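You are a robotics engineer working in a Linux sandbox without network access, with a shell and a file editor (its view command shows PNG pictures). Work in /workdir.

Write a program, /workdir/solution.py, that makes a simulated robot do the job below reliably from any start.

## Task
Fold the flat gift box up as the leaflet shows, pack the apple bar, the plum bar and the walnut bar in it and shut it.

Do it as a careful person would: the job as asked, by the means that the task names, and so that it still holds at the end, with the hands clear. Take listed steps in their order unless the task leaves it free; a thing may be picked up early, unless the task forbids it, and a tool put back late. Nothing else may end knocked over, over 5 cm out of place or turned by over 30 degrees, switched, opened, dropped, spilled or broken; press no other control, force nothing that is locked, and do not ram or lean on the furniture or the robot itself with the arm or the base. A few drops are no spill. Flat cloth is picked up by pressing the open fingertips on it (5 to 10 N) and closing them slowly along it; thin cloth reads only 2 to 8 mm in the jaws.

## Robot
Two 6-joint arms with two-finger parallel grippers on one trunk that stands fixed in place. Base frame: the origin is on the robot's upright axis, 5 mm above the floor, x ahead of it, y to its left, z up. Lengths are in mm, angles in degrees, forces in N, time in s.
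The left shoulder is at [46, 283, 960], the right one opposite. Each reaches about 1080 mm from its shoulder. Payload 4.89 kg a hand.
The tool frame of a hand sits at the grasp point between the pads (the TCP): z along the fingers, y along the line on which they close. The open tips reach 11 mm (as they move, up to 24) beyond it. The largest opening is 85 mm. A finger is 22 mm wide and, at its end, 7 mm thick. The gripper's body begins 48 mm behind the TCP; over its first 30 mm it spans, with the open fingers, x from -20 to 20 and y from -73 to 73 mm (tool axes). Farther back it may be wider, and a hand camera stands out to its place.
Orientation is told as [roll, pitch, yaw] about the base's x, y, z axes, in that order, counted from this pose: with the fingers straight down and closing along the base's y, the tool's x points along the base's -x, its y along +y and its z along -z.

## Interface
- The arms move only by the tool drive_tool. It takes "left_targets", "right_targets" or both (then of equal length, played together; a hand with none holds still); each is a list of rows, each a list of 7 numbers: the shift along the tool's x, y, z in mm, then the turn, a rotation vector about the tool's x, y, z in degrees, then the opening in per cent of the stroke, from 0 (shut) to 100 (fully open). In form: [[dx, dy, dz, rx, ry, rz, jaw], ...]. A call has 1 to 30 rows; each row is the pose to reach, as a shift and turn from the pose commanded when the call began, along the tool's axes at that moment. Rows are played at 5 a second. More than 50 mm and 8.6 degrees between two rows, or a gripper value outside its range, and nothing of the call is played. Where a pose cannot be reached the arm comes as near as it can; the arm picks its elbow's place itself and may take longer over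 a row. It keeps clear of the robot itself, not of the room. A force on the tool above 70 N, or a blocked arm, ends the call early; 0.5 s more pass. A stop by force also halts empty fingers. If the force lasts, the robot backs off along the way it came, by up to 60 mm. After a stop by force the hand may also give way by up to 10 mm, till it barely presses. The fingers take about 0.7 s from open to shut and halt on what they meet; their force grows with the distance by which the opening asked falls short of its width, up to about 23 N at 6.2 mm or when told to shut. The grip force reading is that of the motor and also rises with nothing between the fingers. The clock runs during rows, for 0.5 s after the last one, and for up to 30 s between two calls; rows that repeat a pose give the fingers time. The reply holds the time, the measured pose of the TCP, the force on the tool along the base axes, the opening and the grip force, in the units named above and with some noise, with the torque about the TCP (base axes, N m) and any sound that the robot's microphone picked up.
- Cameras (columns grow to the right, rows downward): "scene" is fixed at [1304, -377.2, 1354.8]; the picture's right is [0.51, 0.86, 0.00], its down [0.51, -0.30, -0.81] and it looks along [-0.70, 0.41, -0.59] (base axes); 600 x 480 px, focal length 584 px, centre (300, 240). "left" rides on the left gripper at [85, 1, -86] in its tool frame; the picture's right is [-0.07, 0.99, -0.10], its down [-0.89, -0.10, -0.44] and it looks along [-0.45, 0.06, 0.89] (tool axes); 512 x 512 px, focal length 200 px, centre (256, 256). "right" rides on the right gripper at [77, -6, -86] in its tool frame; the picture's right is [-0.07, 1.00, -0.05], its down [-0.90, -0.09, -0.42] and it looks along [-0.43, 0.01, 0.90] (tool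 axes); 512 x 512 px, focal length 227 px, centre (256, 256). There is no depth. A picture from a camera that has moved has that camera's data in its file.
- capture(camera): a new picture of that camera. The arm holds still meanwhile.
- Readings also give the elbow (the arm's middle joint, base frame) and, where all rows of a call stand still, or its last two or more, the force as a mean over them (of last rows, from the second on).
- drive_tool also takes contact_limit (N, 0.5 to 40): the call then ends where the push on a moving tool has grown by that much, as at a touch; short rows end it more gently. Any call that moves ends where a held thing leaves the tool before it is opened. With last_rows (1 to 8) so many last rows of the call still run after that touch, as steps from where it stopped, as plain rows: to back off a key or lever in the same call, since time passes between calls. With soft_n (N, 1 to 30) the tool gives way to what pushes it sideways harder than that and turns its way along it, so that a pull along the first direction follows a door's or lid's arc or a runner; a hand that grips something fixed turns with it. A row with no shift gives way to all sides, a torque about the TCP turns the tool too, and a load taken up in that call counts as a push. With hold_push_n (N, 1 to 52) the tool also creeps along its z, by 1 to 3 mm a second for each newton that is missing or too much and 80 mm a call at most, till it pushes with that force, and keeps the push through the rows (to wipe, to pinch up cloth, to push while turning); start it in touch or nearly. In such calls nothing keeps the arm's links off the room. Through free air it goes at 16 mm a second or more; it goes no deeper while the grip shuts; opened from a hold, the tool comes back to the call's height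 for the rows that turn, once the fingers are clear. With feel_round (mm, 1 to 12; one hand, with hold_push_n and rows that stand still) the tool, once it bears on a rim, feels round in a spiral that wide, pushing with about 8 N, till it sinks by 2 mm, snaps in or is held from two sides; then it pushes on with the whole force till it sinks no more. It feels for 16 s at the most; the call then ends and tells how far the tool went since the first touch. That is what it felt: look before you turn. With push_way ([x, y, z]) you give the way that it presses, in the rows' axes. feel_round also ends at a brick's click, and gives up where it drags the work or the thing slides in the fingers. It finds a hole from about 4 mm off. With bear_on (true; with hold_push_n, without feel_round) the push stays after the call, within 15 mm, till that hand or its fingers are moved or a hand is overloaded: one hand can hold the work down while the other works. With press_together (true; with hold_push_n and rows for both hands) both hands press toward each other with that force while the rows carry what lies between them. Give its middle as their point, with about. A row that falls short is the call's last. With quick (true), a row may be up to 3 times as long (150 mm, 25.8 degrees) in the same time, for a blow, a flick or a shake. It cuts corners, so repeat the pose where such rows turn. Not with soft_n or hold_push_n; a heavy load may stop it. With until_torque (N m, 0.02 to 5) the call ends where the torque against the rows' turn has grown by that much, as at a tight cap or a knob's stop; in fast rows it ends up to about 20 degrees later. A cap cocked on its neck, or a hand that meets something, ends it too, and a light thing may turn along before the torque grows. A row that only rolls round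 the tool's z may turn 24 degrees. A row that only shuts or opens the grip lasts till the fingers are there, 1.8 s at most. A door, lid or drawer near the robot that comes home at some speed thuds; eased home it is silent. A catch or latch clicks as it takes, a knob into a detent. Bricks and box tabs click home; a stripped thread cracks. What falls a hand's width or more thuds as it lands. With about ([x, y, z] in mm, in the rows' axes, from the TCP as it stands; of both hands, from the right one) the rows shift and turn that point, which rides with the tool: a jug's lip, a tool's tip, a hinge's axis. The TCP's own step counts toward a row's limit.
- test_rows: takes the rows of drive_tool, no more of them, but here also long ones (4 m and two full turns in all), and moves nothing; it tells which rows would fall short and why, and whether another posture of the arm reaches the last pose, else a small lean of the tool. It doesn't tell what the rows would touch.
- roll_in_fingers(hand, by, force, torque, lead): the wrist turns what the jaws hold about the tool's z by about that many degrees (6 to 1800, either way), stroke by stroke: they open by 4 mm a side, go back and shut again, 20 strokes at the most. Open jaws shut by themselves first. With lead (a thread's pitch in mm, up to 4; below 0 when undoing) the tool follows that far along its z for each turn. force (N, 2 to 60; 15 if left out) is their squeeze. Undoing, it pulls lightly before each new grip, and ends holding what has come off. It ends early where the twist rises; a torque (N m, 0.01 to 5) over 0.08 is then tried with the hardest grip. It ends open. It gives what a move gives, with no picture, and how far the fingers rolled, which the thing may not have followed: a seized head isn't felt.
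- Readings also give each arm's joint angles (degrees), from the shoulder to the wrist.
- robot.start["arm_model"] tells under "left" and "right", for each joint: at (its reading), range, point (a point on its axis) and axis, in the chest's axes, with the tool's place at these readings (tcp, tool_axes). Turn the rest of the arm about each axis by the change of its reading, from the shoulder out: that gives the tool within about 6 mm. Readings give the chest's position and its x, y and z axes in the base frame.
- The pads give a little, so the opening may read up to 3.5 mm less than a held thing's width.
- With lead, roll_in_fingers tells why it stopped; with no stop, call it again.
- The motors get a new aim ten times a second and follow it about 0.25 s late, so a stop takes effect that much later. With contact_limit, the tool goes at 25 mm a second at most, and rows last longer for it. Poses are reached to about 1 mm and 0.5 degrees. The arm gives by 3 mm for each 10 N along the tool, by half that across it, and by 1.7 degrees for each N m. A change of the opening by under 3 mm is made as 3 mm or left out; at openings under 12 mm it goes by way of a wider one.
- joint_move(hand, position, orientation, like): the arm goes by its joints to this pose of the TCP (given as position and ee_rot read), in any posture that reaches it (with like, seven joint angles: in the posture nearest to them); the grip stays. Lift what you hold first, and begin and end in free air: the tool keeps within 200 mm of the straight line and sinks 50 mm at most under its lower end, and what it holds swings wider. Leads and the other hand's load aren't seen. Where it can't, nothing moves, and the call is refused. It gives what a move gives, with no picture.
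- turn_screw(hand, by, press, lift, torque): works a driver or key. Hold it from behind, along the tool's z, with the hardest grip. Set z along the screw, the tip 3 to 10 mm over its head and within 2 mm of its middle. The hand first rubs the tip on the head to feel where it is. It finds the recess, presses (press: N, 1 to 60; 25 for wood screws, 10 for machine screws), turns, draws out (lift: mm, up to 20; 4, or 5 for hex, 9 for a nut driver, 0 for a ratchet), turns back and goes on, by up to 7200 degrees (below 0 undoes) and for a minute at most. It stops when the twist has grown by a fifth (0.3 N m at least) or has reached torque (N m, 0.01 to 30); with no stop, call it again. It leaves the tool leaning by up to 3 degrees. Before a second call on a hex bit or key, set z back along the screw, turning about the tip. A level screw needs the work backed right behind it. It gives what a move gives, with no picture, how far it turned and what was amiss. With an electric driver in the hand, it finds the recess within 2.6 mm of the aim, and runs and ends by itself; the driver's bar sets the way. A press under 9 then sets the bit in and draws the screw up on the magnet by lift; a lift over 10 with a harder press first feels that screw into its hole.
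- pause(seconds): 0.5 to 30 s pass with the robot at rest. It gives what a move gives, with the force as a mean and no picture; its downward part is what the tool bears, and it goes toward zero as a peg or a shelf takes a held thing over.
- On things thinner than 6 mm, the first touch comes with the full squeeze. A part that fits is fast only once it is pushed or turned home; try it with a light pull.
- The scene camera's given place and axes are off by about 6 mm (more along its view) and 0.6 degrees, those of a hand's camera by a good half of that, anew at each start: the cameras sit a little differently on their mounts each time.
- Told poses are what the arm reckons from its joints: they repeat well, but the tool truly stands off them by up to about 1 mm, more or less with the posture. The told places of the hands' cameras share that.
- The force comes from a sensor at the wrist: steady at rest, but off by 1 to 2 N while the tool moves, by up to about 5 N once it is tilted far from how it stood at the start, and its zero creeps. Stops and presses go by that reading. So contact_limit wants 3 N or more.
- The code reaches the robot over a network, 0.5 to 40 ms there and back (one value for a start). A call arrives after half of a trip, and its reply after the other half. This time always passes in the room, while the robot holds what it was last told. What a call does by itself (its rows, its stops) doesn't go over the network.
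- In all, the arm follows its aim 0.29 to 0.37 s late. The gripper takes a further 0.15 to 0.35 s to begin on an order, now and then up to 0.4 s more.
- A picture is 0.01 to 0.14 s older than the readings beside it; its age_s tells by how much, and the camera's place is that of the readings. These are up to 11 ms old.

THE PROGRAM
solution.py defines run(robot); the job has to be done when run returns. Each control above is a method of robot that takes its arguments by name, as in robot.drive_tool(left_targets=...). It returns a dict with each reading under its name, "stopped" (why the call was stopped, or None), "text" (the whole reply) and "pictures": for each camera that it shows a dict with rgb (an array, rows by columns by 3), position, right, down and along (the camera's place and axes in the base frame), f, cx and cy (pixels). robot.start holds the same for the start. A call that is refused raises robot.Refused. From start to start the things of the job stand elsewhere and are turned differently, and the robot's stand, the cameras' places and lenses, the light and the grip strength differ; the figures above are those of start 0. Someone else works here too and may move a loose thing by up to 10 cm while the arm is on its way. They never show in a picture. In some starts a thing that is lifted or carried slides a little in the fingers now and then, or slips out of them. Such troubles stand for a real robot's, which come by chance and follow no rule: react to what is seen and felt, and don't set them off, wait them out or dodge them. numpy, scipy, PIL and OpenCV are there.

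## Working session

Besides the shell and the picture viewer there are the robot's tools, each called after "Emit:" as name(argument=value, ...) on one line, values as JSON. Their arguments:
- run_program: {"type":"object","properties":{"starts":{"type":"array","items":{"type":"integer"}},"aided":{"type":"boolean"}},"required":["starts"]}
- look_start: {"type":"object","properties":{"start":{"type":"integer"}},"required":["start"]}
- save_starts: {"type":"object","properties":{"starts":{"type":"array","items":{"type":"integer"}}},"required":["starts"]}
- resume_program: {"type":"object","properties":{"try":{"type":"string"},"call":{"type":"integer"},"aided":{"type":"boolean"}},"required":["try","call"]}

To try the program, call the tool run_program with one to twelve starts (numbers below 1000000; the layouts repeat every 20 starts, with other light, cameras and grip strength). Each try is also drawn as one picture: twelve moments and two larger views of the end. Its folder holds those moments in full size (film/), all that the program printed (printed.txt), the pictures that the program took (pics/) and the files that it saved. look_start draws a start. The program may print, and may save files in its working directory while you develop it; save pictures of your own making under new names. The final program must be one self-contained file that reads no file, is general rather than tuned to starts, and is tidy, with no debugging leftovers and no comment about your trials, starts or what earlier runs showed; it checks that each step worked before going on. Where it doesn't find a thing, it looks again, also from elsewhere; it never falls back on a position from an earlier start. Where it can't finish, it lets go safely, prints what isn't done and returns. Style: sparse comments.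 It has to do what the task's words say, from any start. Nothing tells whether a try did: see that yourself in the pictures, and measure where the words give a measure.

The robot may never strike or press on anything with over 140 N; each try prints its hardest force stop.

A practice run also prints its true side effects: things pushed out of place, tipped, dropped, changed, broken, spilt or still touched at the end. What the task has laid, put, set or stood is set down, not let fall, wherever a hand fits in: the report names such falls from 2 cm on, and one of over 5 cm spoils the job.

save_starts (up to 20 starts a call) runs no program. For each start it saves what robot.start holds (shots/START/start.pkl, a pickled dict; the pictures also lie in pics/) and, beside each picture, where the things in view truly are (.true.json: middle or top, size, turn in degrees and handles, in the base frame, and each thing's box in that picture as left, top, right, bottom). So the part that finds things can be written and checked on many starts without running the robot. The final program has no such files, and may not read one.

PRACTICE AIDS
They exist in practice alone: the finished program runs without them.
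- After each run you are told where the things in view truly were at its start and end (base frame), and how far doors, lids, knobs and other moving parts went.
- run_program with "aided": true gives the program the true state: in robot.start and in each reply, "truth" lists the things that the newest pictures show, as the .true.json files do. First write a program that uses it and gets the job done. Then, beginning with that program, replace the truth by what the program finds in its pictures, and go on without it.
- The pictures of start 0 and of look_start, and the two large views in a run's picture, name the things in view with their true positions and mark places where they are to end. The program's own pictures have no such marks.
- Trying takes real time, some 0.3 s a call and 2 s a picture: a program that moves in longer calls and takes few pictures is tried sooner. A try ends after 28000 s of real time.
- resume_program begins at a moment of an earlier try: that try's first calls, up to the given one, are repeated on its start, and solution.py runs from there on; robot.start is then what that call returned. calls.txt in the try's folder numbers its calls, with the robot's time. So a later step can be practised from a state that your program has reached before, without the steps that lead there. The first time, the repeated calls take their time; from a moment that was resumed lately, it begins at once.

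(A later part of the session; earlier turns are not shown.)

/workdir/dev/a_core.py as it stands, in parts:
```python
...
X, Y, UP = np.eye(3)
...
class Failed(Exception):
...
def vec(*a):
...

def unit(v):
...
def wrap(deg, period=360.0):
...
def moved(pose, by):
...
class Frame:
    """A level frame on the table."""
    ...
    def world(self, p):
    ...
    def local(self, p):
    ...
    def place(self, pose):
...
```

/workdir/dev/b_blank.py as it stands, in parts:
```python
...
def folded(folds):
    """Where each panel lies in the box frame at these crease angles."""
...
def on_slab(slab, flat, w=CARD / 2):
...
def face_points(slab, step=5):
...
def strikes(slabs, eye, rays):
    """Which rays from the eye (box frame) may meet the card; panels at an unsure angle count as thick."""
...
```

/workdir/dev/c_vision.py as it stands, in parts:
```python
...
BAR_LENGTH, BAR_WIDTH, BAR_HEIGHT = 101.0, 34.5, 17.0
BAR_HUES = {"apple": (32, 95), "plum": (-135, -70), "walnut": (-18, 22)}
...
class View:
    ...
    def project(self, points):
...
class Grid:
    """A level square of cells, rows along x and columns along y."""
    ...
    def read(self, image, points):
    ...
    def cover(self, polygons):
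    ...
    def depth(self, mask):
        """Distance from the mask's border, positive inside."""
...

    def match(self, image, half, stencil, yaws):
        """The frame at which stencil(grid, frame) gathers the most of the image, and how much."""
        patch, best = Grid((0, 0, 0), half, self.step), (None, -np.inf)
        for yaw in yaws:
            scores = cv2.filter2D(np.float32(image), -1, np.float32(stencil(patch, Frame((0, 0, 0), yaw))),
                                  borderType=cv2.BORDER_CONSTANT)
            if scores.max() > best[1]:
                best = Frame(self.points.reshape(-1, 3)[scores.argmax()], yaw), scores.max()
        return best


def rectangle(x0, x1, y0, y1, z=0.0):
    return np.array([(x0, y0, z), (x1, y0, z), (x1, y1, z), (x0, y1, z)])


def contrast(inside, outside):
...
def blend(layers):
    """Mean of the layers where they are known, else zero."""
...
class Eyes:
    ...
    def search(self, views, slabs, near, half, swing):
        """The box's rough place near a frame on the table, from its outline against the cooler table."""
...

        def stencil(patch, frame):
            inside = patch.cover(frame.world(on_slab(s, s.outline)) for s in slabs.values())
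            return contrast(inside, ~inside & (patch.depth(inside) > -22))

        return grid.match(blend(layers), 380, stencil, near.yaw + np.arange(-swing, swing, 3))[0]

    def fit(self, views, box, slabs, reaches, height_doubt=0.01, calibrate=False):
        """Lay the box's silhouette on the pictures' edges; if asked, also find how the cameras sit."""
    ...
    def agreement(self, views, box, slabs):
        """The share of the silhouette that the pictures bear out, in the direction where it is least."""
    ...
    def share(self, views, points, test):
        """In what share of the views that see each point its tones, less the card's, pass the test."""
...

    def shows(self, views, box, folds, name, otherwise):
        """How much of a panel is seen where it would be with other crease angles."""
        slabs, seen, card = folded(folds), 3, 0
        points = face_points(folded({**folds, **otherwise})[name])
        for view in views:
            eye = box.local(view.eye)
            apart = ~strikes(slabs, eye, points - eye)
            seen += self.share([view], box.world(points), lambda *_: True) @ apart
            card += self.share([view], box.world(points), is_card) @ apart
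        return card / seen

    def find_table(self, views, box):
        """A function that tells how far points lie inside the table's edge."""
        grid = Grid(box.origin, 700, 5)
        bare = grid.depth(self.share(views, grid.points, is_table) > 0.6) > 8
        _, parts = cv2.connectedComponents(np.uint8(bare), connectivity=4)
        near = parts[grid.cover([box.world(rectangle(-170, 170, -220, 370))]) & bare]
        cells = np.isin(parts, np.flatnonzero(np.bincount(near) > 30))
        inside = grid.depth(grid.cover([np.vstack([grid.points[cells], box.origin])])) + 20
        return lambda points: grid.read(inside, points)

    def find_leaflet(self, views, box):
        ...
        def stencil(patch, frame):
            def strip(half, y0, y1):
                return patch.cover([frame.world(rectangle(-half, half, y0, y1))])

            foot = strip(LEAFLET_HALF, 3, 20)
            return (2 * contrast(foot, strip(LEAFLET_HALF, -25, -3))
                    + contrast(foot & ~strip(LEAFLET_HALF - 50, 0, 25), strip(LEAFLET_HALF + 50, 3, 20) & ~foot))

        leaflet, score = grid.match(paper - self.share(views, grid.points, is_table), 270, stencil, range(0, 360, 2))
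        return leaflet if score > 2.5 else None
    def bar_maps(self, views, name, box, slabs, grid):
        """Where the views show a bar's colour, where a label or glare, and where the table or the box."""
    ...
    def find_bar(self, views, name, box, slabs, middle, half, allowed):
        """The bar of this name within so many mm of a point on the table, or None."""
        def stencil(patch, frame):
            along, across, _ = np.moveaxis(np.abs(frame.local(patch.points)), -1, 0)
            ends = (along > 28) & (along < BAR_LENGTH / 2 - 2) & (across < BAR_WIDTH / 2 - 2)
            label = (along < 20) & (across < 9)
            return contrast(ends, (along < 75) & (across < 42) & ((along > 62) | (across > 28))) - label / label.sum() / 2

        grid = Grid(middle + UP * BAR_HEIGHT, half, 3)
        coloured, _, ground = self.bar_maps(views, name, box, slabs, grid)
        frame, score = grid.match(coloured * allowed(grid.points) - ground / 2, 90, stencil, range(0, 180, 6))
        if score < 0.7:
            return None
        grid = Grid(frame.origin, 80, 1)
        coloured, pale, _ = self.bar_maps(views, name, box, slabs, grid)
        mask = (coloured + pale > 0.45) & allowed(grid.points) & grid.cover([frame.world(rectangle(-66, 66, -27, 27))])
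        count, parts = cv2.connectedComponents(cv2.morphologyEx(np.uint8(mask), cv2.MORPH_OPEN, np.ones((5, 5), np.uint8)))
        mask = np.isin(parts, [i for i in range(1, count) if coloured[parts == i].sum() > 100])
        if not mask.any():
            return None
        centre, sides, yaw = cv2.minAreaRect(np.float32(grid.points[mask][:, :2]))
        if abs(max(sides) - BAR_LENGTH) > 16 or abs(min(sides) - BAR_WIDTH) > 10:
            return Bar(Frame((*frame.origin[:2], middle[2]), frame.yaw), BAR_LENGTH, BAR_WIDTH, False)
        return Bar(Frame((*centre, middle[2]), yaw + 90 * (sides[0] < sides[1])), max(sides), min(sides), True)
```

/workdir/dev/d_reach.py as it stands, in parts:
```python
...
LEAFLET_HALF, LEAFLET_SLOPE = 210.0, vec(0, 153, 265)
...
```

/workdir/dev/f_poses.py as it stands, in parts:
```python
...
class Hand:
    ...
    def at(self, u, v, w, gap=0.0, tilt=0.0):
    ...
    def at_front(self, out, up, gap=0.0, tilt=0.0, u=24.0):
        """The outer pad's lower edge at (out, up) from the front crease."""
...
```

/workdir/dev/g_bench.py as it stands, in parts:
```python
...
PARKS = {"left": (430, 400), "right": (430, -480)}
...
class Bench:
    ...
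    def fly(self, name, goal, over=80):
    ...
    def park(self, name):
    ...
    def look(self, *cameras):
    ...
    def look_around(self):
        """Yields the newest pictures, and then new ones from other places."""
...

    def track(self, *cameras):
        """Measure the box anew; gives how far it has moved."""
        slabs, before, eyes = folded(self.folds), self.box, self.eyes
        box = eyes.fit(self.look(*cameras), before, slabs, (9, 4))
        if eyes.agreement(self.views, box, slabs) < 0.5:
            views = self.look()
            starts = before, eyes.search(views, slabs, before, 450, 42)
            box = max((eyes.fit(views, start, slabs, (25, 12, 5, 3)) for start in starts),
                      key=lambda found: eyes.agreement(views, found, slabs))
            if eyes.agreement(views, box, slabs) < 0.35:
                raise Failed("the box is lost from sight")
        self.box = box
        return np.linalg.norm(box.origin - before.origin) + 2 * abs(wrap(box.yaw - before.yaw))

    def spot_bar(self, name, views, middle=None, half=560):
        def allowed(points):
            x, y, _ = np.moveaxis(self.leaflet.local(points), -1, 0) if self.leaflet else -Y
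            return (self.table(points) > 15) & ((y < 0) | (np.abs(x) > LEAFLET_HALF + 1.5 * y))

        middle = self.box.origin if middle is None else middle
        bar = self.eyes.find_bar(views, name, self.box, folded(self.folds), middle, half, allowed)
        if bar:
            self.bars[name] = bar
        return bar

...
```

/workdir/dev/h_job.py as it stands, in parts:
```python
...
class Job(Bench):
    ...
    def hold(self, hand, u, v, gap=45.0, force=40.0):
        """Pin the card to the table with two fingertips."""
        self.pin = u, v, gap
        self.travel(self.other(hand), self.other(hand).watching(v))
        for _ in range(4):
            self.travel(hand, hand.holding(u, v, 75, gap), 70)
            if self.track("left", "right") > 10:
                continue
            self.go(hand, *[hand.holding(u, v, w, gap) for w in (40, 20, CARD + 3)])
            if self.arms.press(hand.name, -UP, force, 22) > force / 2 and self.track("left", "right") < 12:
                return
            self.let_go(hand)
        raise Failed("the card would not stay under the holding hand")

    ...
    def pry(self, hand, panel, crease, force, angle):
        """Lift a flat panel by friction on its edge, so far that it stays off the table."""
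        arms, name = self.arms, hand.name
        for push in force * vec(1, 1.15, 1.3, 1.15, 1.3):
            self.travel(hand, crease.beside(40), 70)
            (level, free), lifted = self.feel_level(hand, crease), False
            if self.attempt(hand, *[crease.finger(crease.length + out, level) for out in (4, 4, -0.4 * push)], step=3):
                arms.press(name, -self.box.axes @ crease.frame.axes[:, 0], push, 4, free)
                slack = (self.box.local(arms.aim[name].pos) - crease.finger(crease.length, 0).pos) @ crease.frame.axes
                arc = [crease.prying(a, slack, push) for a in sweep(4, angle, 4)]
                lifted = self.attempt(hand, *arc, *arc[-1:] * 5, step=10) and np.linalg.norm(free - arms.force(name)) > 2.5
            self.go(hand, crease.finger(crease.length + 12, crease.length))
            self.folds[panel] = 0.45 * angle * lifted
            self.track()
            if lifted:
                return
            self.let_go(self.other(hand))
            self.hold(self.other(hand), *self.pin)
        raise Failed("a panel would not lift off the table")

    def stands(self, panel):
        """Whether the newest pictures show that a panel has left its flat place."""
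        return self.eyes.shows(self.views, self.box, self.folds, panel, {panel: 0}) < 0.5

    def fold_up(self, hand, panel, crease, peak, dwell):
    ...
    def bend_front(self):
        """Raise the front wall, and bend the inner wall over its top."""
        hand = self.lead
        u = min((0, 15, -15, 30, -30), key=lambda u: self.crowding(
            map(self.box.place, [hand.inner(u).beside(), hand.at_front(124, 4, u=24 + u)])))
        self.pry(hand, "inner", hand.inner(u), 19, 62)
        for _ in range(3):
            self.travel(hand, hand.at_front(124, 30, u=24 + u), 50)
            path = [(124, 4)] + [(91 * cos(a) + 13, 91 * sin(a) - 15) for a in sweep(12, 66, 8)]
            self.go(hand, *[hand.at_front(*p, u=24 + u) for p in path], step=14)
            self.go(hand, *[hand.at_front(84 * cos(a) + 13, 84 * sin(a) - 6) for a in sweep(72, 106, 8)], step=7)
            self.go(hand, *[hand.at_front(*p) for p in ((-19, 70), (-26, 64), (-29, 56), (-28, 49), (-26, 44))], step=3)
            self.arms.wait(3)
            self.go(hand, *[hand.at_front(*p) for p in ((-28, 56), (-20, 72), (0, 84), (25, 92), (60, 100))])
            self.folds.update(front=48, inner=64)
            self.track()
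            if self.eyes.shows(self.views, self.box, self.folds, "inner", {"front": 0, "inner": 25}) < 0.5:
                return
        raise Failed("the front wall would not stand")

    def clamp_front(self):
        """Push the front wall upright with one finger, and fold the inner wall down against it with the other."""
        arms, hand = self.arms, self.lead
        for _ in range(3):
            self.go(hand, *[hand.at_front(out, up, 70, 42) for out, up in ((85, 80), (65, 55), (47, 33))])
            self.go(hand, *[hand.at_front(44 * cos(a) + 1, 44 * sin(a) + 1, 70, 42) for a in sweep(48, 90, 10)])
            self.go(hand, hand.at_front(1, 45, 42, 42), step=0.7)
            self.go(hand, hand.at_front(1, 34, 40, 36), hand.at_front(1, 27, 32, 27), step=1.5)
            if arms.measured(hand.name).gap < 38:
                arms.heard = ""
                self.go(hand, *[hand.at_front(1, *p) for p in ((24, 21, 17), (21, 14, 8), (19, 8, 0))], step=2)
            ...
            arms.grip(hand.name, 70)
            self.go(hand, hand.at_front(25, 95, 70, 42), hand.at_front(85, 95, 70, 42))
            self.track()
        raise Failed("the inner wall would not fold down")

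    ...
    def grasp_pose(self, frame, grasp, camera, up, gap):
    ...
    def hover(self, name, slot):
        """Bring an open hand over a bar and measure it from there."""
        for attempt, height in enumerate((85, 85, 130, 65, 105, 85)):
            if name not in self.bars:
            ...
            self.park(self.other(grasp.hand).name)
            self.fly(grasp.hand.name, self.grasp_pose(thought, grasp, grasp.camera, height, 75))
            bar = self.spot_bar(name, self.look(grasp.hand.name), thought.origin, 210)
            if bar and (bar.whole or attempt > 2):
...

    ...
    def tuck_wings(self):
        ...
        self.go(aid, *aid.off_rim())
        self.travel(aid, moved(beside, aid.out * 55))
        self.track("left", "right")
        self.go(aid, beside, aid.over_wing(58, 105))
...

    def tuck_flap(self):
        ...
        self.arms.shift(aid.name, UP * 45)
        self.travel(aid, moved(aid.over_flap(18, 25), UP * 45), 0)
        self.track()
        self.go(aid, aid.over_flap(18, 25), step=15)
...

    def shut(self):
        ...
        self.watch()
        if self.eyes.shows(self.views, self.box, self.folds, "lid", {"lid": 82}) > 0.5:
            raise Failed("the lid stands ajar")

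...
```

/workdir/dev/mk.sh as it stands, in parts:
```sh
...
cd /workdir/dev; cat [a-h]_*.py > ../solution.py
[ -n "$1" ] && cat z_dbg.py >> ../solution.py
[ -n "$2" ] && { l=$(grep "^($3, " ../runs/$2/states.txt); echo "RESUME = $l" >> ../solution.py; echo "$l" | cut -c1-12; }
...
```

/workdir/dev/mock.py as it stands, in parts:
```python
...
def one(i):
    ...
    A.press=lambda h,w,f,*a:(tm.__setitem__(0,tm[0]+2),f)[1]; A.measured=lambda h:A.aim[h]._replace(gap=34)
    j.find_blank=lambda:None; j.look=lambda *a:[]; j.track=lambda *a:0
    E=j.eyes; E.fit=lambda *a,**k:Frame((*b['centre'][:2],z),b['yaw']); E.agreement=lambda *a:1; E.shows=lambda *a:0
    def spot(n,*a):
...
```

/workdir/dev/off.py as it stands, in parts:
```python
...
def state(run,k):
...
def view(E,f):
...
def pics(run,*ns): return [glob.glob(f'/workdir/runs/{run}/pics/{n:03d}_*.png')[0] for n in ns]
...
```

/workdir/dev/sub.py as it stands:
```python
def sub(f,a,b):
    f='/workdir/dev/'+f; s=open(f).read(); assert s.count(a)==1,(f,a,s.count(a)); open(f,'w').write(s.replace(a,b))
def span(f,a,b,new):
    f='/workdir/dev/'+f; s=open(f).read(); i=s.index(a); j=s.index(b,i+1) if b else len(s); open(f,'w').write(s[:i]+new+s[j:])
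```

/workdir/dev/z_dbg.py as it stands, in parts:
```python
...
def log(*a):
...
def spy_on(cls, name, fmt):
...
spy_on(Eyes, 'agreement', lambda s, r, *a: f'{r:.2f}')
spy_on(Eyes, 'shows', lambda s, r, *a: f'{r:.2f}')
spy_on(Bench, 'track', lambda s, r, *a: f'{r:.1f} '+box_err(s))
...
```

View /tmp/m.png

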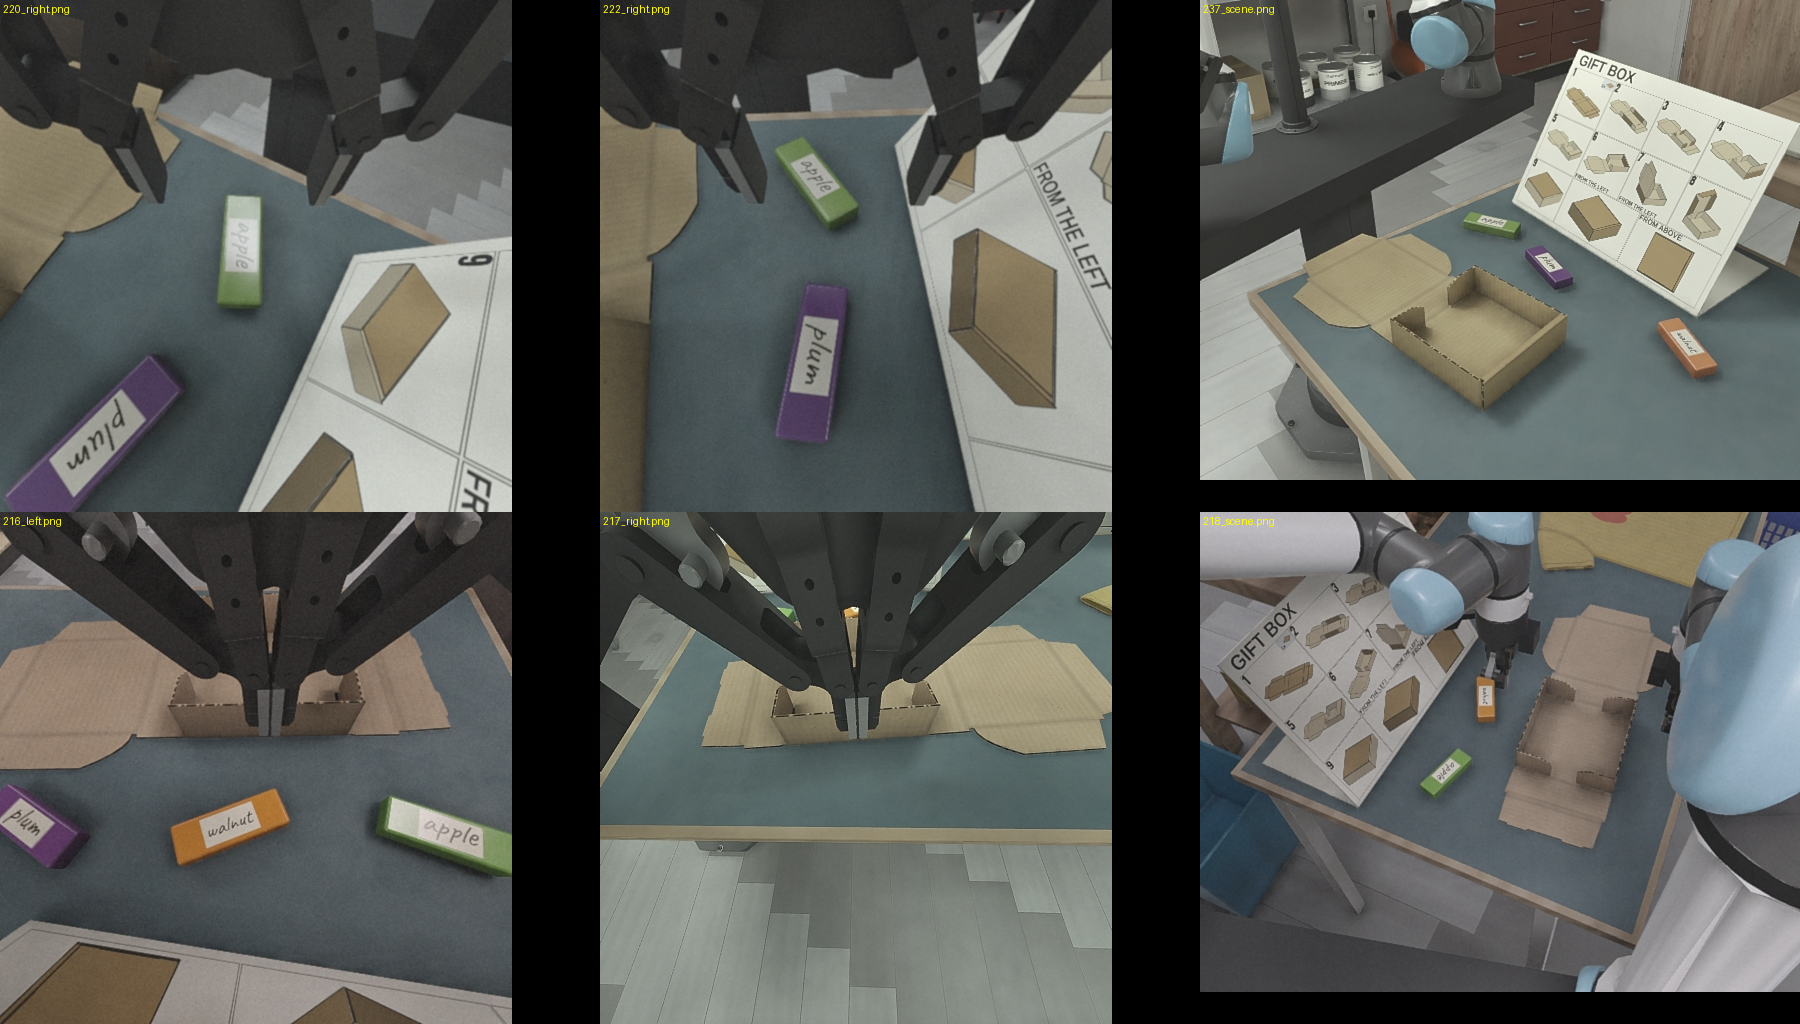

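```bash
cd /workdir/dev; cat > /tmp/t.py <<'E'
import sys; sys.path.insert(0,'/workdir/dev')
from off import *
d,E,box=state('038_start2',4)
out=[]
for n in (220,224,229):
    v=view(E,pics('038_start2',n)[0]); mid=vec(457,-8,box.origin[2])
    g=Grid(mid+UP*17,150,1); m=E.bar_maps([v],'apple',box,folded(d['folds']),g)
    px=np.float32(v.project(g.points)); rgb=cv2.remap(v.rgb,px,None,cv2.INTER_LINEAR)
    out.append(np.vstack([rgb,np.uint8(np.moveaxis(m,0,-1)*255)]))
    f=Frame(mid,15)
    print(E.table['right']); print((v.at(f.world([(x,0,17) for x in (-45,-35,0,35,45)]))-E.card['right']))
os.remove('/tmp/m.png'); Image.fromarray(np.hstack(out)).save('/tmp/m.png')
d,E,box=state('038_start8',2)
vs=[view(E,f) for f in pics('038_start8',216,217,218)]
F=dict(d['folds']); F.update({('ear',s,e):90 for s in (1,-1) for e in (1,-1)}); box=E.fit(vs,box,folded(F),(9,4))
for s in (1,-1):
  for e in (1,-1):
    k=('ear',s,e); pts=face_points(folded({**F,k:0})[k])
    print(k,[(v.camera,int((~strikes(folded(F),box.local(v.eye),pts-box.local(v.eye))).sum()),round(E.shows([v],box,F,k,{k:0}),2)) for v in vs])
print(E.card,E.table)
E
python3 /tmp/t.py
```

```text
[-0.45 -0.01 -0.27]
[[-0.26  0.01  0.27]
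 [-0.27 -0.01  0.32]
 [-0.28 -0.05  0.42]
 [-0.11  0.17 -0.12]
 [-0.03  0.22 -0.22]]
[-0.45 -0.01 -0.27]
[[-0.27 -0.01  0.36]
 [-0.27 -0.02  0.42]
 [-0.27 -0.06  0.43]
 [-0.06  0.2  -0.1 ]
 [-0.01  0.23 -0.14]]
[-0.45 -0.01 -0.27]
[[-0.27  0.    0.29]
 [-0.26 -0.01  0.35]
 [-0.28 -0.06  0.42]
 [-0.09  0.17 -0.11]
 [-0.01  0.24 -0.21]]
('ear', 1, 1) [('left', 49, np.float64(0.0)), ('right', 0, np.float64(0.0)), ('scene', 14, np.float64(0.0))]
('ear', 1, -1) [('left', 57, np.float64(0.0)), ('right', 0, np.float64(0.0)), ('scene', 21, np.float64(0.71))]
('ear', -1, 1) [('left', 0, np.float64(0.0)), ('right', 50, np.float64(0.0)), ('scene', 19, np.float64(0.0))]
('ear', -1, -1) [('left', 0, np.float64(0.0)), ('right', 59, np.float64(0.0)), ('scene', 69, np.float64(0.0))]
{'scene': array([ 0.2 , -0.  ,  4.92]), 'right': array([0.25, 0.07, 5.01]), 'left': array([ 0.27, -0.  ,  4.94])} {'scene': array([-0.36,  0.02, -0.29]), 'right': array([-0.25, -0.02, -0.25]), 'left': array([-0.38,  0.02, -0.28])}
```

View /tmp/m.png

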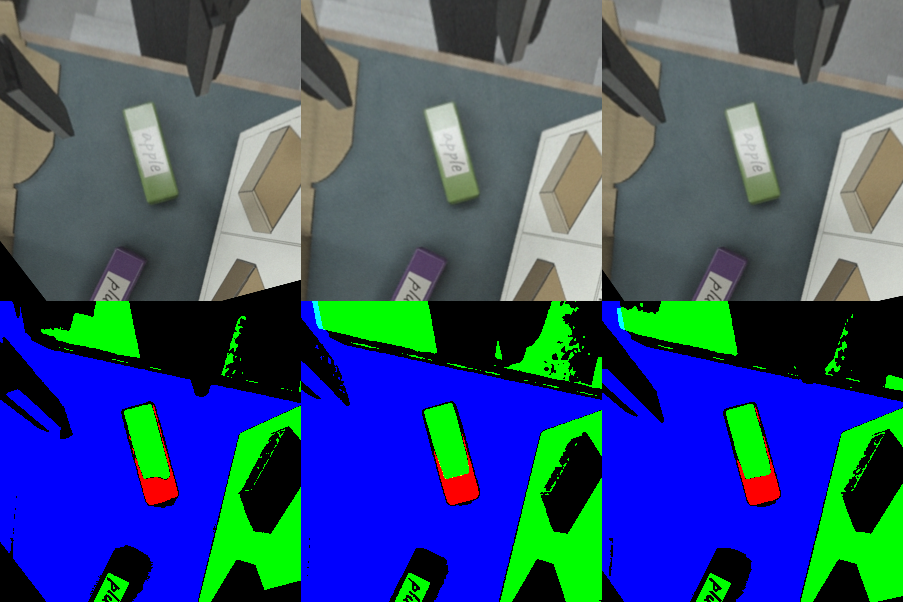

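```bash
cd /workdir; for s in 8 11 17 19; do sed -n '/^STEP 2/,/^STEP 3/p' runs/038_start$s/log.txt | grep bend_ears | head -8 | cut -c1-150; done; python3 - <<'E'
import re,glob,collections
D=collections.defaultdict(list)
for d in glob.glob('/workdir/runs/03[48]_*'):
    L=open(d+'/log.txt').read().split('\n'); step=None; fn=None; new=True
    for l in L:
        if l.startswith('STEP'): step=l.split(' ',3)[3][:18]
        m=re.match(r'\d+ (\w+) ',l)
        if m and m[1]!='track': fn=m[1]; new=True
        if 'agreement' in l and new: D[step if 'pack' not in step else 'pack',fn].append(float(l.split()[1])); new=False
for k,v in D.items(): v.sort(); print(k,len(v),v[:4],v[len(v)//2])
E
```

```text
102 bend_ears 142s r(123.8,103.8,26.0) F(-0.2,0.2,-0.1) |
103 bend_ears 145s r(57.5,47.1,25.5) F(-0.2,0.6,-0.2) | RBE=162 RS=84
104 bend_ears 149s l(-15.1,1.2,7.3) F(1.7,-3.3,34.9) g47 r(57.3,47.0,25.3) F(-0.5,0.3,0.0) |
105 bend_ears 151s r(49.6,101.1,74.5) F(0.1,0.2,-0.5) | RBE=93
106 bend_ears 154s r(123.9,-104.1,26.5) F(-0.1,0.4,-0.9) |
107 bend_ears 158s r(53.2,-51.5,25.1) F(-0.3,-0.5,0.1) | RFE=153
108 bend_ears 161s l(-15.0,1.5,7.3) F(1.1,-4.0,35.6) g46 r(52.7,-51.1,25.5) F(-0.1,-0.3,-0.5) |
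109 bend_ears 163s r(50.5,-104.7,74.5) F(-0.1,0.7,-1.3) | RFE=87
104 bend_ears 137s r(123.9,104.0,26.1) F(-0.2,-0.0,0.1) |
105 bend_ears 141s r(57.9,47.6,26.3) F(-1.0,-0.2,0.7) | RBE=163 RS=82
106 bend_ears 144s l(-14.8,0.8,7.5) F(-3.9,-5.2,31.7) g48 r(58.1,47.9,25.9) F(-0.4,0.1,0.5) |
107 bend_ears 146s r(50.7,101.1,75.3) F(-0.4,-0.2,0.2) | RBE=93
108 bend_ears 149s r(124.2,-104.0,26.1) F(-0.1,-0.8,0.8) |
109 bend_ears 152s r(54.0,-51.1,25.4) F(-0.8,-1.0,0.9) | RFE=154 RS=84
110 bend_ears 156s l(-14.7,0.9,7.4) F(-3.5,-4.9,31.6) g47 r(53.9,-51.3,25.3) F(-0.8,-0.8,0.8) |
111 bend_ears 158s r(51.3,-104.2,74.4) F(-0.0,0.1,-0.4) | RFE=88
90 bend_ears 124s r(124.1,103.6,26.1) F(-0.1,-1.0,-0.4) |
91 bend_ears 128s r(58.3,47.0,25.7) F(0.2,-1.0,-0.7) | RBE=163 RS=82
92 bend_ears 132s l(-14.9,0.9,7.2) F(0.4,-6.3,34.8) g47 r(57.7,47.8,25.6) F(0.5,-1.0,-0.7) |
93 bend_ears 134s r(49.8,101.5,75.0) F(0.5,-0.2,-0.7) | RBE=94
94 bend_ears 136s r(124.9,-104.0,25.9) F(0.2,-1.3,-0.6) |
95 bend_ears 140s r(53.6,-50.5,25.9) F(0.2,-1.8,-0.8) | RFE=155 RS=84
96 bend_ears 143s l(-15.0,1.1,7.3) F(0.4,-6.3,34.7) g47 r(53.4,-50.5,26.0) F(0.1,-1.4,-0.4) |
97 bend_ears 145s r(50.8,-104.7,74.6) F(-0.2,-0.1,-0.5) | RFE=88
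103 bend_ears 156s r(123.5,103.7,25.7) F(0.4,-0.5,-0.1) |
104 bend_ears 160s r(57.3,47.9,25.5) F(-0.1,0.1,-0.2) | RBE=162 RS=84
105 bend_ears 163s l(-14.5,0.7,7.1) F(-0.8,-6.1,37.0) g47 r(57.2,48.0,25.6) F(-0.1,0.2,-0.1) |
106 bend_ears 165s r(49.7,101.8,74.6) F(-0.5,0.1,-0.4) | RBE=93
107 bend_ears 168s r(123.6,-104.0,25.5) F(-1.0,-0.2,-0.4) |
108 bend_ears 172s r(52.8,-51.5,25.6) F(-0.2,-1.3,-0.3) | RFE=152
109 bend_ears 175s l(-14.5,0.9,7.1) F(-0.6,-5.7,36.6) g47 r(52.8,-51.3,25.8) F(-0.6,-0.7,-0.3) |
110 bend_ears 177s r(50.6,-104.0,74.3) F(-0.4,-0.3,-0.7) | RFE=87 RS=83
('finding the box', None) 22 [0.67, 0.67, 0.73, 0.73] 0.93
('finding the box', 'survey') 21 [0.68, 0.71, 0.72, 0.75] 0.91
('folding the sides ', 'hold') 82 [0.01, 0.04, 0.05, 0.32] 0.91
('folding the sides ', 'pry') 13 [0.35, 0.4, 0.4, 0.72] 0.92
('locking the front ', 'bend_front') 19 [0.0, 0.33, 0.33, 0.35] 0.46
('locking the front ', 'fold_front') 7 [0.79, 0.8, 0.92, 0.93] 0.93
('pack', 'nudge') 30 [0.47, 0.69, 0.76, 0.82] 0.91
("folding the lid's ", 'drag') 14 [0.57, 0.8, 0.81, 0.86] 0.88
("folding the lid's ", 'hold') 68 [0.53, 0.57, 0.59, 0.6] 0.87
("folding the lid's ", 'pry') 40 [0.15, 0.16, 0.27, 0.34] 0.63
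('raising the back w', 'raise_back') 10 [0.61, 0.66, 0.8, 0.83] 0.83
('shutting the lid', 'tuck_wings') 10 [0.57, 0.76, 0.82, 0.83] 0.91
('shutting the lid', 'tuck_flap') 10 [0.67, 0.7, 0.71, 0.81] 0.87
('shutting the lid', 'shut') 7 [0.57, 0.6, 0.67, 0.68] 0.68
('folding the sides', 'hold') 56 [0.31, 0.34, 0.37, 0.42] 0.92
('folding the sides', 'pry') 23 [0.38, 0.58, 0.62, 0.66] 0.8
('folding the ears', 'hold') 44 [0.47, 0.47, 0.54, 0.58] 0.86
('folding the ears', 'watch') 12 [0.73, 0.8, 0.8, 0.82] 0.96
('locking the front ', 'hold') 18 [0.74, 0.77, 0.78, 0.83] 0.93
('locking the front ', 'pry') 21 [0.5, 0.52, 0.52, 0.52] 0.58
('locking the front ', 'watch') 9 [0.82, 0.83, 0.83, 0.88] 0.9
('folding the sides', 'watch') 5 [0.02, 0.02, 0.85, 0.96] 0.85
('shutting the lid', 'watch') 3 [0.67, 0.71, 0.73] 0.71
('locking the front ', 'clamp_front') 1 [0.88] 0.88
```

```bash
cd /workdir; python3 - <<'E'
import re,glob,collections
for d in sorted(glob.glob('/workdir/runs/03[478]_*')):
    L=open(d+'/log.txt').read().split('\n'); step=None; fn=None; ag=[]
    for l in L:
        if l.startswith('STEP'): step=l.split()[1]; ag=[]
        m=re.match(r'(\d+) (\w+) \d+s (\S+)',l)
        if m: fn=m[1]+' '+m[2]+' '+m[3]
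        if 'agreement' in l: ag.append(l.split()[1])
        if l.startswith('   track'):
            e=re.search(r'err\((.*)\)',l); e=eval(e[1].replace("'",'.')) if e else (0,0,0,0)
            if len(ag)>1 or max(abs(e[0]),abs(e[1]),2*abs(e[3]))>2.6: print(d[14:],step,fn,' '.join(ag),l.strip())
            ag=[]
E
```

```text
034_start11 1 26 hold r(15.0,0.1,79.6) 0.38 0.39 0.39 0.39 track 0.8 err(0'3,1'8,-0'1,0'4)
034_start11 1 34 hold r(15.7,1.0,5.5) 0.37 0.42 0.42 0.42 track 0.9 err(-0'2,1'4,-0'1,0'2)
034_start11 1 51 hold l(-14.9,-0.1,79.4) 0.43 0.54 0.54 0.54 track 3.3 err(-0'6,1'3,-0'1,0'2)
034_start11 1 60 hold l(-15.2,0.6,7.1) 0.32 0.52 0.52 0.52 track 0.1 err(-0'6,1'5,-0'1,0'2)
034_start11 1 74 pry r(155.0,0.3,58.1) 0.35 0.51 0.51 0.51 track 0.8 err(-1'7,1'1,-0'1,0'2)
034_start11 1 88 pry r(155.4,0.2,58.5) 0.40 0.42 0.42 0.42 track 4.9 err(0'3,1'4,-0'1,0'4)
034_start11 1 117 hold r(25.9,36.1,80.1) 0.91 track 0.7 err(0'1,2'9,-0'1,0'5)
034_start11 1 122 hold r(25.3,37.1,6.1) 0.87 track 0.1 err(0'2,2'9,-0'1,0'5)
034_start11 2 146 bend_front l(-25.1,-146.3,101.1) 0.33 0.81 0.81 0.81 track 4.8 err(-0'7,1'5,-0'1,0'1)
034_start15 1 36 hold r(14.9,-0.2,80.1) 0.01 0.02 0.88 0.88 track 84.9 err(1'0,0'9,0'9,0'1)
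034_start15 2 128 bend_front l(-24.7,-146.9,101.4) 0.36 0.91 0.91 0.91 track 5.3 err(0'1,0'8,0'9,0'1)
034_start16 2 141 bend_front l(-23.9,-146.4,101.3) 0.42 0.92 0.92 0.92 track 7.3 err(0'4,1'2,0'1,-0'1)
034_start17 1 55 hold l(-15.2,-0.1,78.7) 0.49 0.50 0.50 0.50 track 1.7 err(-0'4,0'8,0'8,0'1)
034_start17 1 63 hold l(-15.0,0.9,7.3) 0.39 0.44 0.44 0.44 track 0.1 err(-0'4,0'7,0'8,0'1)
034_start17 1 74 pry r(155.1,0.2,57.8) 0.40 0.43 0.43 0.43 track 1.7 err(-0'6,0'6,0'8,0'1)
034_start17 2 130 bend_front l(-23.4,-146.6,100.5) 0.46 0.75 0.75 0.75 track 3.7 err(-0'6,0'9,0'8,0'3)
034_start18 2 106 bend_front l(-23.9,-145.7,101.2) 0.45 0.93 0.93 0.93 track 4.5 err(0'3,1'4,0'6,-0'0)
034_start2 2 135 bend_front r(-24.2,-146.6,101.8) 0.35 0.77 0.77 0.77 track 0.8 err(1'1,0'9,0'4,0'1)
034_start2 6 235 pry r(-141.4,230.1,50.0) 0.50 0.58 0.58 0.58 track 1.8 err(0'5,0'2,0'4,-0'1)
034_start5 1 38 hold l(-15.6,-0.4,79.4) 0.05 0.87 0.86 0.87 track 40.4 err(0'1,0'5,0'9,-0'3)
034_start5 2 123 bend_front r(23.3,-146.3,101.0) 0.36 0.92 0.92 0.92 track 3.5 err(0'9,0'2,0'9,-0'2)
034_start6 2 133 bend_front r(-23.9,-147.2,102.0) 0.00 0.94 0.94 0.94 track 2.5 err(1'7,-0'8,0'6,0'3)
034_start8 1 37 hold r(14.9,-0.7,80.1) 0.04 0.88 0.88 0.88 track 38.4 err(0'3,1'1,0'6,-0'1)
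034_start8 2 168 bend_front l(-24.3,-145.9,101.6) 0.33 0.68 0.68 0.68 track 4.1 err(-1'3,1'9,0'6,0'1)
034_start8 3 208 nudge r(0.2,-8.2,90.2) 0.47 0.51 0.59 0.59 track 3.3 err(1'6,0'9,0'6,0'4)
034_start9 2 145 bend_front l(-24.1,-147.0,100.7) 0.36 0.93 0.93 0.93 track 8.1 err(0'5,0'8,0'5,-0'2)
037_start11 1 26 hold r(15.2,-0.1,79.6) 0.42 0.45 0.45 0.45 track 0.9 err(0'1,1'7,-0'2,0'4)
037_start11 1 34 hold r(15.6,0.9,5.9) 0.37 0.42 0.42 0.42 track 0.7 err(-0'4,1'4,-0'2,0'3)
037_start11 1 46 pry l(-152.1,0.0,47.9) 0.38 0.41 0.41 0.41 track 4.4 err(-2'1,1'3,-0'2,0'2)
037_start11 1 59 hold l(-14.7,0.3,78.8) 0.43 0.58 0.58 0.58 track 1.6 err(-0'8,1'1,-0'2,0'3)
037_start11 1 67 hold l(-14.6,0.9,7.1) 0.32 0.56 0.56 0.56 track 0.2 err(-0'7,1'3,-0'2,0'4)
037_start11 1 80 pry r(152.2,0.1,48.8) 0.48 0.47 0.47 0.47 track 3.6 err(-0'3,1'1,-0'2,0'4)
037_start11 1 93 pry r(152.7,-0.0,48.5) 0.43 0.45 0.45 0.45 track 0.7 err(-0'5,1'1,-0'2,0'4)
037_start11 1 105 pry r(152.8,-0.1,49.0) 0.47 0.47 0.47 0.47 track 1.1 err(-0'5,1'3,-0'2,0'4)
037_start11 2 132 hold r(26.1,37.0,6.1) 0.89 track 0.8 err(-0'0,3'3,-0'2,0'6)
037_start5 1 39 watch r(134.7,0.3,94.5) 0.03 0.87 0.87 0.87 track 45.2 err(0'6,0'5,0'9,-0'2)
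037_start5 1 52 hold r(14.8,40.2,8.5) 0.47 0.90 0.90 0.90 track 0.4 err(1'2,0'4,0'9,-0'2)
037_start8 1 37 watch r(134.1,0.3,95.3) 0.03 0.12 0.96 0.96 track 55.9 err(0'4,1'3,0'4,0'1)
038_start11 1 26 hold r(15.3,0.3,80.0) 0.34 0.37 0.37 0.37 track 0.5 err(-0'3,1'7,0'1,0'4)
038_start11 1 34 hold r(15.3,1.8,5.8) 0.37 0.42 0.42 0.42 track 0.8 err(-0'8,1'4,0'1,0'4)
038_start11 1 45 pry l(-152.4,-0.5,48.1) 0.38 0.39 0.39 0.39 track 4.4 err(-1'5,1'6,0'1,0'2)
038_start11 1 58 hold l(-14.7,0.3,79.5) 0.42 0.59 0.59 0.59 track 1.0 err(-0'8,1'4,0'1,0'3)
038_start11 1 67 hold l(-14.8,0.4,7.3) 0.31 0.57 0.57 0.57 track 0.2 err(-0'8,1'6,0'1,0'3)
038_start11 2 98 hold l(-15.0,0.7,7.1) 0.47 0.55 0.55 0.55 track 0.3 err(-0'2,1'7,0'1,0'3)
038_start17 1 57 hold l(-14.8,1.0,7.2) 0.42 0.44 0.44 0.44 track 0.2 err(-0'1,0'7,0'8,0'1)
038_start17 2 84 hold l(-14.7,1.0,7.3) 0.47 0.61 0.61 0.61 track 0.4 err(-0'4,0'9,0'8,0'1)
038_start17 7 284 pry r(20.4,360.3,39.9) 0.49 0.46 0.46 0.46 track 4.0 err(-0'4,-0'0,0'8,0'2)
038_start5 1 37 watch r(134.5,-0.3,95.1) 0.02 0.87 0.86 0.87 track 49.6 err(0'4,-0'7,0'9,-0'4)
038_start5 7 304 pry r(19.9,359.6,38.9) 0.48 0.49 0.05 0.49 track 3.7 err(0'2,0'3,0'9,-0'2)
038_start8 1 38 watch r(135.0,0.3,95.0) 0.02 0.12 0.97 0.97 track 57.9 err(0'3,1'1,0'5,0'1)
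```

```bash
cd /workdir/dev; cat > /tmp/e.py <<'E'
import sys; sys.path.insert(0,'/workdir/dev')
from sub import *
span('g_bench.py','    def track(self','    def spot_bar(','''    def seek(self, views):
        slabs, eyes = folded(self.folds), self.eyes
        starts = self.box, eyes.search(views, slabs, self.box, 450, 42)
        found = [eyes.fit(views, start, slabs, (25, 12, 5, 3)) for start in starts]
        shares = [eyes.agreement(views, box, slabs) for box in found]
        return found[np.argmax(shares)] if max(shares) > 0.27 else None

    def seek_around(self):
        stands = dict(self.arms.aim)
        for box in filter(None, map(self.seek, self.look_around())):
            for name in PARKS:
                self.park(name)
            for name, pose in stands.items():
                self.fly(name, pose)
            return box
        raise Failed("the box is lost from sight")

    def track(self, *cameras, held=False):
        """Measure the box anew; gives how far it has moved."""
        slabs, before = folded(self.folds), self.box
        box = self.eyes.fit(self.look(*cameras), before, slabs, (9, 4))
        if self.eyes.agreement(self.views, box, slabs) < 0.5:
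            box = self.seek(self.look()) or (before if held else self.seek_around())
        self.box = box
        return np.linalg.norm(box.origin - before.origin) + 2 * abs(wrap(box.yaw - before.yaw))

    def shows(self, panel, otherwise):
        """Whether the newest pictures show a panel, against the table, where it would be with other crease angles."""
        slabs, seen, card = folded(self.folds), 3, 0
        points = face_points(folded({**self.folds, **otherwise})[panel])
        for view in self.views:
            eye = self.box.local(view.eye)
            behind = self.box.world(eye + (points - eye) * eye[2] / (eye[2] - points[:, 2:]))
            telling = ~strikes(slabs, eye, points - eye) & (self.table(behind) > 25)
            seen += self.eyes.share([view], self.box.world(points), lambda *_: True) @ telling
            card += self.eyes.share([view], self.box.world(points), is_card) @ telling
        self.shown = card, seen
        return card > seen / 2

''')
span('c_vision.py','    def shows(self','    def find_table(','')
span('c_vision.py','    def match(self','def rectangle(','''    def match(self, images, half, stencils, yaws):
        """The frame at which stencils(grid, frame) gather the most of the images, and how much."""
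        patch, best = Grid((0, 0, 0), half, self.step), (None, -np.inf)
        for yaw in yaws:
            scores = sum(cv2.filter2D(np.float32(image), -1, np.float32(stencil), borderType=cv2.BORDER_CONSTANT)
                         for image, stencil in zip(images, stencils(patch, Frame((0, 0, 0), yaw))))
            if scores.max() > best[1]:
                best = Frame(self.points.reshape(-1, 3)[scores.argmax()], yaw), scores.max()
        return best


''')
sub('c_vision.py','''        def stencil(patch, frame):
            inside = patch.cover(frame.world(on_slab(s, s.outline)) for s in slabs.values())
            return contrast(inside, ~inside & (patch.depth(inside) > -22))

        return grid.match(blend(layers), 380, stencil,''','''        def stencils(patch, frame):
            inside = patch.cover(frame.world(on_slab(s, s.outline)) for s in slabs.values())
            return [contrast(inside, ~inside & (patch.depth(inside) > -22))]

        return grid.match([blend(layers)], 380, stencils,''')
sub('c_vision.py','''        def stencil(patch, frame):
            def strip(''','''        def stencils(patch, frame):
            def strip(''')
sub('c_vision.py','''            return (2 * contrast(foot, strip(LEAFLET_HALF, -25, -3))
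                    + contrast(foot & ~strip(LEAFLET_HALF - 50, 0, 25), strip(LEAFLET_HALF + 50, 3, 20) & ~foot))

        leaflet, score = grid.match(paper - self.share(views, grid.points, is_table), 270, stencil,''','''            return [2 * contrast(foot, strip(LEAFLET_HALF, -25, -3))
                    + contrast(foot & ~strip(LEAFLET_HALF - 50, 0, 25), strip(LEAFLET_HALF + 50, 3, 20) & ~foot)]

        leaflet, score = grid.match([paper - self.share(views, grid.points, is_table)], 270, stencils,''')
span('c_vision.py','''        def stencil(patch, frame):
            along, across''','        if score < 0.7','''        def stencils(patch, frame):
            along, across, _ = np.moveaxis(np.abs(frame.local(patch.points)), -1, 0)
            body, label = (along < BAR_LENGTH / 2 - 2) & (across < BAR_WIDTH / 2 - 2), (along < 20) & (across < 9)
            around = (along < 75) & (across < 42) & ((along > 62) | (across > 28))
            return contrast(body & (along > 28), around) - label / label.sum() / 2, contrast(around, body) / 2

        grid = Grid(middle + UP * BAR_HEIGHT, half, 3)
        coloured, _, ground = self.bar_maps(views, name, box, slabs, grid)
        frame, score = grid.match([coloured * allowed(grid.points), ground], 90, stencils, range(0, 180, 6))
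''')
sub('h_job.py','''    def stands(self, panel):
        """Whether the newest pictures show that a panel has left its flat place."""
        return self.eyes.shows(self.views, self.box, self.folds, panel, {panel: 0}) < 0.5
''','''    def stands(self, panel):
        return not self.shows(panel, {panel: 0})
''')
sub('h_job.py','if self.eyes.shows(self.views, self.box, self.folds, "inner", {"front": 0, "inner": 25}) < 0.5:','if not self.shows("inner", {"front": 0, "inner": 25}):')
sub('h_job.py','if self.eyes.shows(self.views, self.box, self.folds, "lid", {"lid": 82}) > 0.5:','if self.shows("lid", {"lid": 82}):')
sub('h_job.py','and self.track("left", "right") < 12','and self.track("left", "right", held=True) < 12')
sub('h_job.py','''angle * lifted
            self.track()''','''angle * lifted
            self.track(held=True)''')
sub('h_job.py','''inner=64)
            self.track()''','''inner=64)
            self.track(held=True)''')
sub('h_job.py','''hand.at_front(85, 95, 70, 42))
            self.track()''','''hand.at_front(85, 95, 70, 42))
            self.track(held=True)''')
sub('h_job.py','''aid.out * 55))
        self.track("left", "right")''','''aid.out * 55))
        self.track("left", "right", held=True)''')
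sub('h_job.py','''UP * 45), 0)
        self.track()''','''UP * 45), 0)
        self.track(held=True)''')
sub('h_job.py','''        for attempt, height in enumerate((85, 85, 130, 65, 105, 85)):''','''        for attempt, aside in enumerate((0, 0, 50, 0, 90, 50)):''')
sub('h_job.py','''            self.fly(grasp.hand.name, self.grasp_pose(thought, grasp, grasp.camera, height, 75))
''','''            above = self.grasp_pose(thought, grasp, grasp.camera, 85, 75)
            self.fly(grasp.hand.name, moved(above, aside * unit(self.box.origin + UP * 20 - thought.origin)))
''')
sub('z_dbg.py',"spy_on(Eyes, 'shows', lambda s, r, *a: f'{r:.2f}')","spy_on(Bench, 'shows', lambda s, r, *a: f'{a[0]} {s.shown[0]:.0f}/{s.shown[1]:.0f}')")
sub('mock.py','E.shows=lambda *a:0','j.shows=lambda *a:0')
sub('mock.py','j.track=lambda *a:0','j.track=lambda *a,**k:0')
E
python3 /tmp/e.py; cat tv.py; cat > /tmp/t.py <<'E'
import sys; sys.path.insert(0,'/workdir/dev')
from off import *
d,E,box=state('038_start2',4)
for n in (220,222,224,229):
    v=view(E,pics('038_start2',n)[0]); mid=vec(457,-8,box.origin[2])
    for name in BAR_HUES:
        b=E.find_bar([v],name,box,folded(d['folds']),mid,210,lambda p:np.ones(p.shape[:-1],bool)); print(n,name,b and (b.frame.origin,round(b.frame.yaw),b[1:]))
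E
python3 /tmp/t.py;  OMP_NUM_THREADS=1 timeout 500 python3 tv.py 2>&1 | tail -42
```

```text
import sys, pickle, time; sys.path.insert(0,'/workdir/dev')
from vis import truth
for f in ('a_core','b_blank','c_vision','d_reach','e_motion','f_poses','g_bench'): exec(open(f'/workdir/dev/{f}.py').read())
cv2.setNumThreads(1)
m=Grid.match; S=[]
def match(*a): r=m(*a); S.append(r[1]); return r
Grid.match=match
def one(i):
    class R: start=pickle.load(open(f'/workdir/shots/{i}/start.pkl','rb'))
    b=Bench(R); b.find_blank(); T=truth(i); out=f'{i}'; t=time.process_time()
    for n in BAR_HUES:
        bar=b.spot_bar(n,b.views); t_=T[n+' bar']
        out+=' '+n[0]+('None' if bar is None else '%.0f/%.0f'%(np.linalg.norm(bar.frame.origin[:2]-t_['centre'][:2]),wrap(bar.frame.yaw-t_['yaw'],180)))+':%.1f'%S[-1]
    return out+(' %.1fs'%(time.process_time()-t) if i==0 else '')
from multiprocessing import Pool
with Pool(2) as p: print(' | '.join(p.map(one,range(40))))
220 apple (array([459.74,  -7.44, 749.47]), 14, (98.71199798583984, 33.22737503051758, True))
220 plum (array([603.9 , -48.7 , 749.47]), 153, (96.15092468261719, 33.541015625, True))
220 walnut (array([547.  ,  97.  , 749.47]), 162, (101.0, 34.5, False))
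222 apple (array([459.48, -10.28, 749.47]), 15, (98.66902160644531, 36.39790344238281, True))
222 plum (array([604.12, -49.31, 749.47]), 154, (96.17745971679688, 32.30126953125, True))
222 walnut None
224 apple (array([459.57,  -8.25, 749.47]), 15, (99.19525146484375, 33.59131622314453, True))
224 plum (array([603.2 , -48.67, 749.47]), 154, (98.45413208007812, 33.733619689941406, True))
224 walnut None
229 apple (array([460.08,  -8.12, 749.47]), 15, (99.19525146484375, 33.4159049987793, True))
229 plum (array([603.8 , -48.9 , 749.47]), 153, (97.04534149169922, 33.09380340576172, True))
229 walnut (array([547.  ,  97.  , 749.47]), 162, (101.0, 34.5, False))
0 a6/0:1.5 p3/-3:1.4 w2/2:1.4 1.7s | 1 a3/-0:1.5 p8/-0:1.3 w3/1:1.4 | 2 a3/-3:1.3 p2/2:1.4 w2/0:1.3 | 3 a5/0:1.5 p5/2:1.5 w8/1:1.2 | 4 a2/-3:1.4 p2/-1:1.3 w2/2:1.0 | 5 a2/-2:1.4 p1/-2:1.1 w7/0:1.3 | 6 a9/3:1.2 p7/-1:1.5 w7/-0:1.5 | 7 a1/-2:1.2 p1/0:1.2 w5/-1:1.3 | 8 a3/-0:1.4 p9/0:1.2 w2/1:1.4 | 9 a2/1:1.5 p2/-2:1.4 w9/0:1.4 | 10 a11/0:1.4 p9/0:1.2 w4/1:1.4 | 11 a3/0:1.2 p4/2:1.4 w3/-1:1.3 | 12 a8/-3:0.9 p2/4:1.4 w2/-2:1.2 | 13 a1/-2:1.5 p6/2:1.5 w3/0:1.5 | 14 a2/-0:1.4 p3/0:1.1 w3/1:1.4 | 15 a3/2:1.3 p5/-0:1.1 w5/-1:1.3 | 16 a3/2:1.4 p1/1:1.3 w10/-0:1.4 | 17 a3/1:1.5 p2/-1:1.4 w3/0:1.5 | 18 a5/0:1.5 p10/-0:1.3 w5/4:1.4 | 19 a2/-0:1.3 p1/0:1.3 w2/-1:1.4 | 20 a9/-1:1.3 p5/-0:1.4 w2/0:1.4 | 21 a4/-1:1.5 p5/-1:1.3 w3/2:1.4 | 22 a2/-3:1.4 p6/-0:1.4 w5/1:1.0 | 23 a2/0:1.5 p1/2:1.5 w5/0:1.4 | 24 a6/-1:1.5 p7/-1:1.4 w5/-4:1.3 | 25 a3/-2:1.3 p0/-2:1.4 w4/1:1.2 | 26 a4/-3:1.4 p5/0:1.4 w5/1:1.3 | 27 a1/-2:1.3 p6/-0:1.4 w2/0:1.5 | 28 a1/0:1.4 p7/-0:1.2 w2/-5:1.3 | 29 a4/1:1.5 p5/1:1.4 w7/2:1.4 | 30 a10/-0:1.4 p7/0:1.5 w2/0:1.5 | 31 a7/-1:1.4 p4/-0:1.4 w12/4:1.2 | 32 a4/-5:1.1 p6/-0:1.3 w6/-0:1.4 | 33 a5/0:1.2 p4/-1:1.4 w4/0:1.4 |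 34 a3/-1:1.3 p6/-1:1.2 w6/0:1.3 | 35 a7/-0:1.4 p6/-0:1.4 w5/-3:1.3 | 36 a5/-0:1.5 p4/-0:1.5 w8/1:1.3 | 37 a1/-5:1.1 p5/1:1.1 w2/0:1.4 | 38 a5/0:1.5 p4/-1:1.2 w4/-2:1.4 | 39 a2/1:1.3 p2/0:1.3 w8/0:1.4
```

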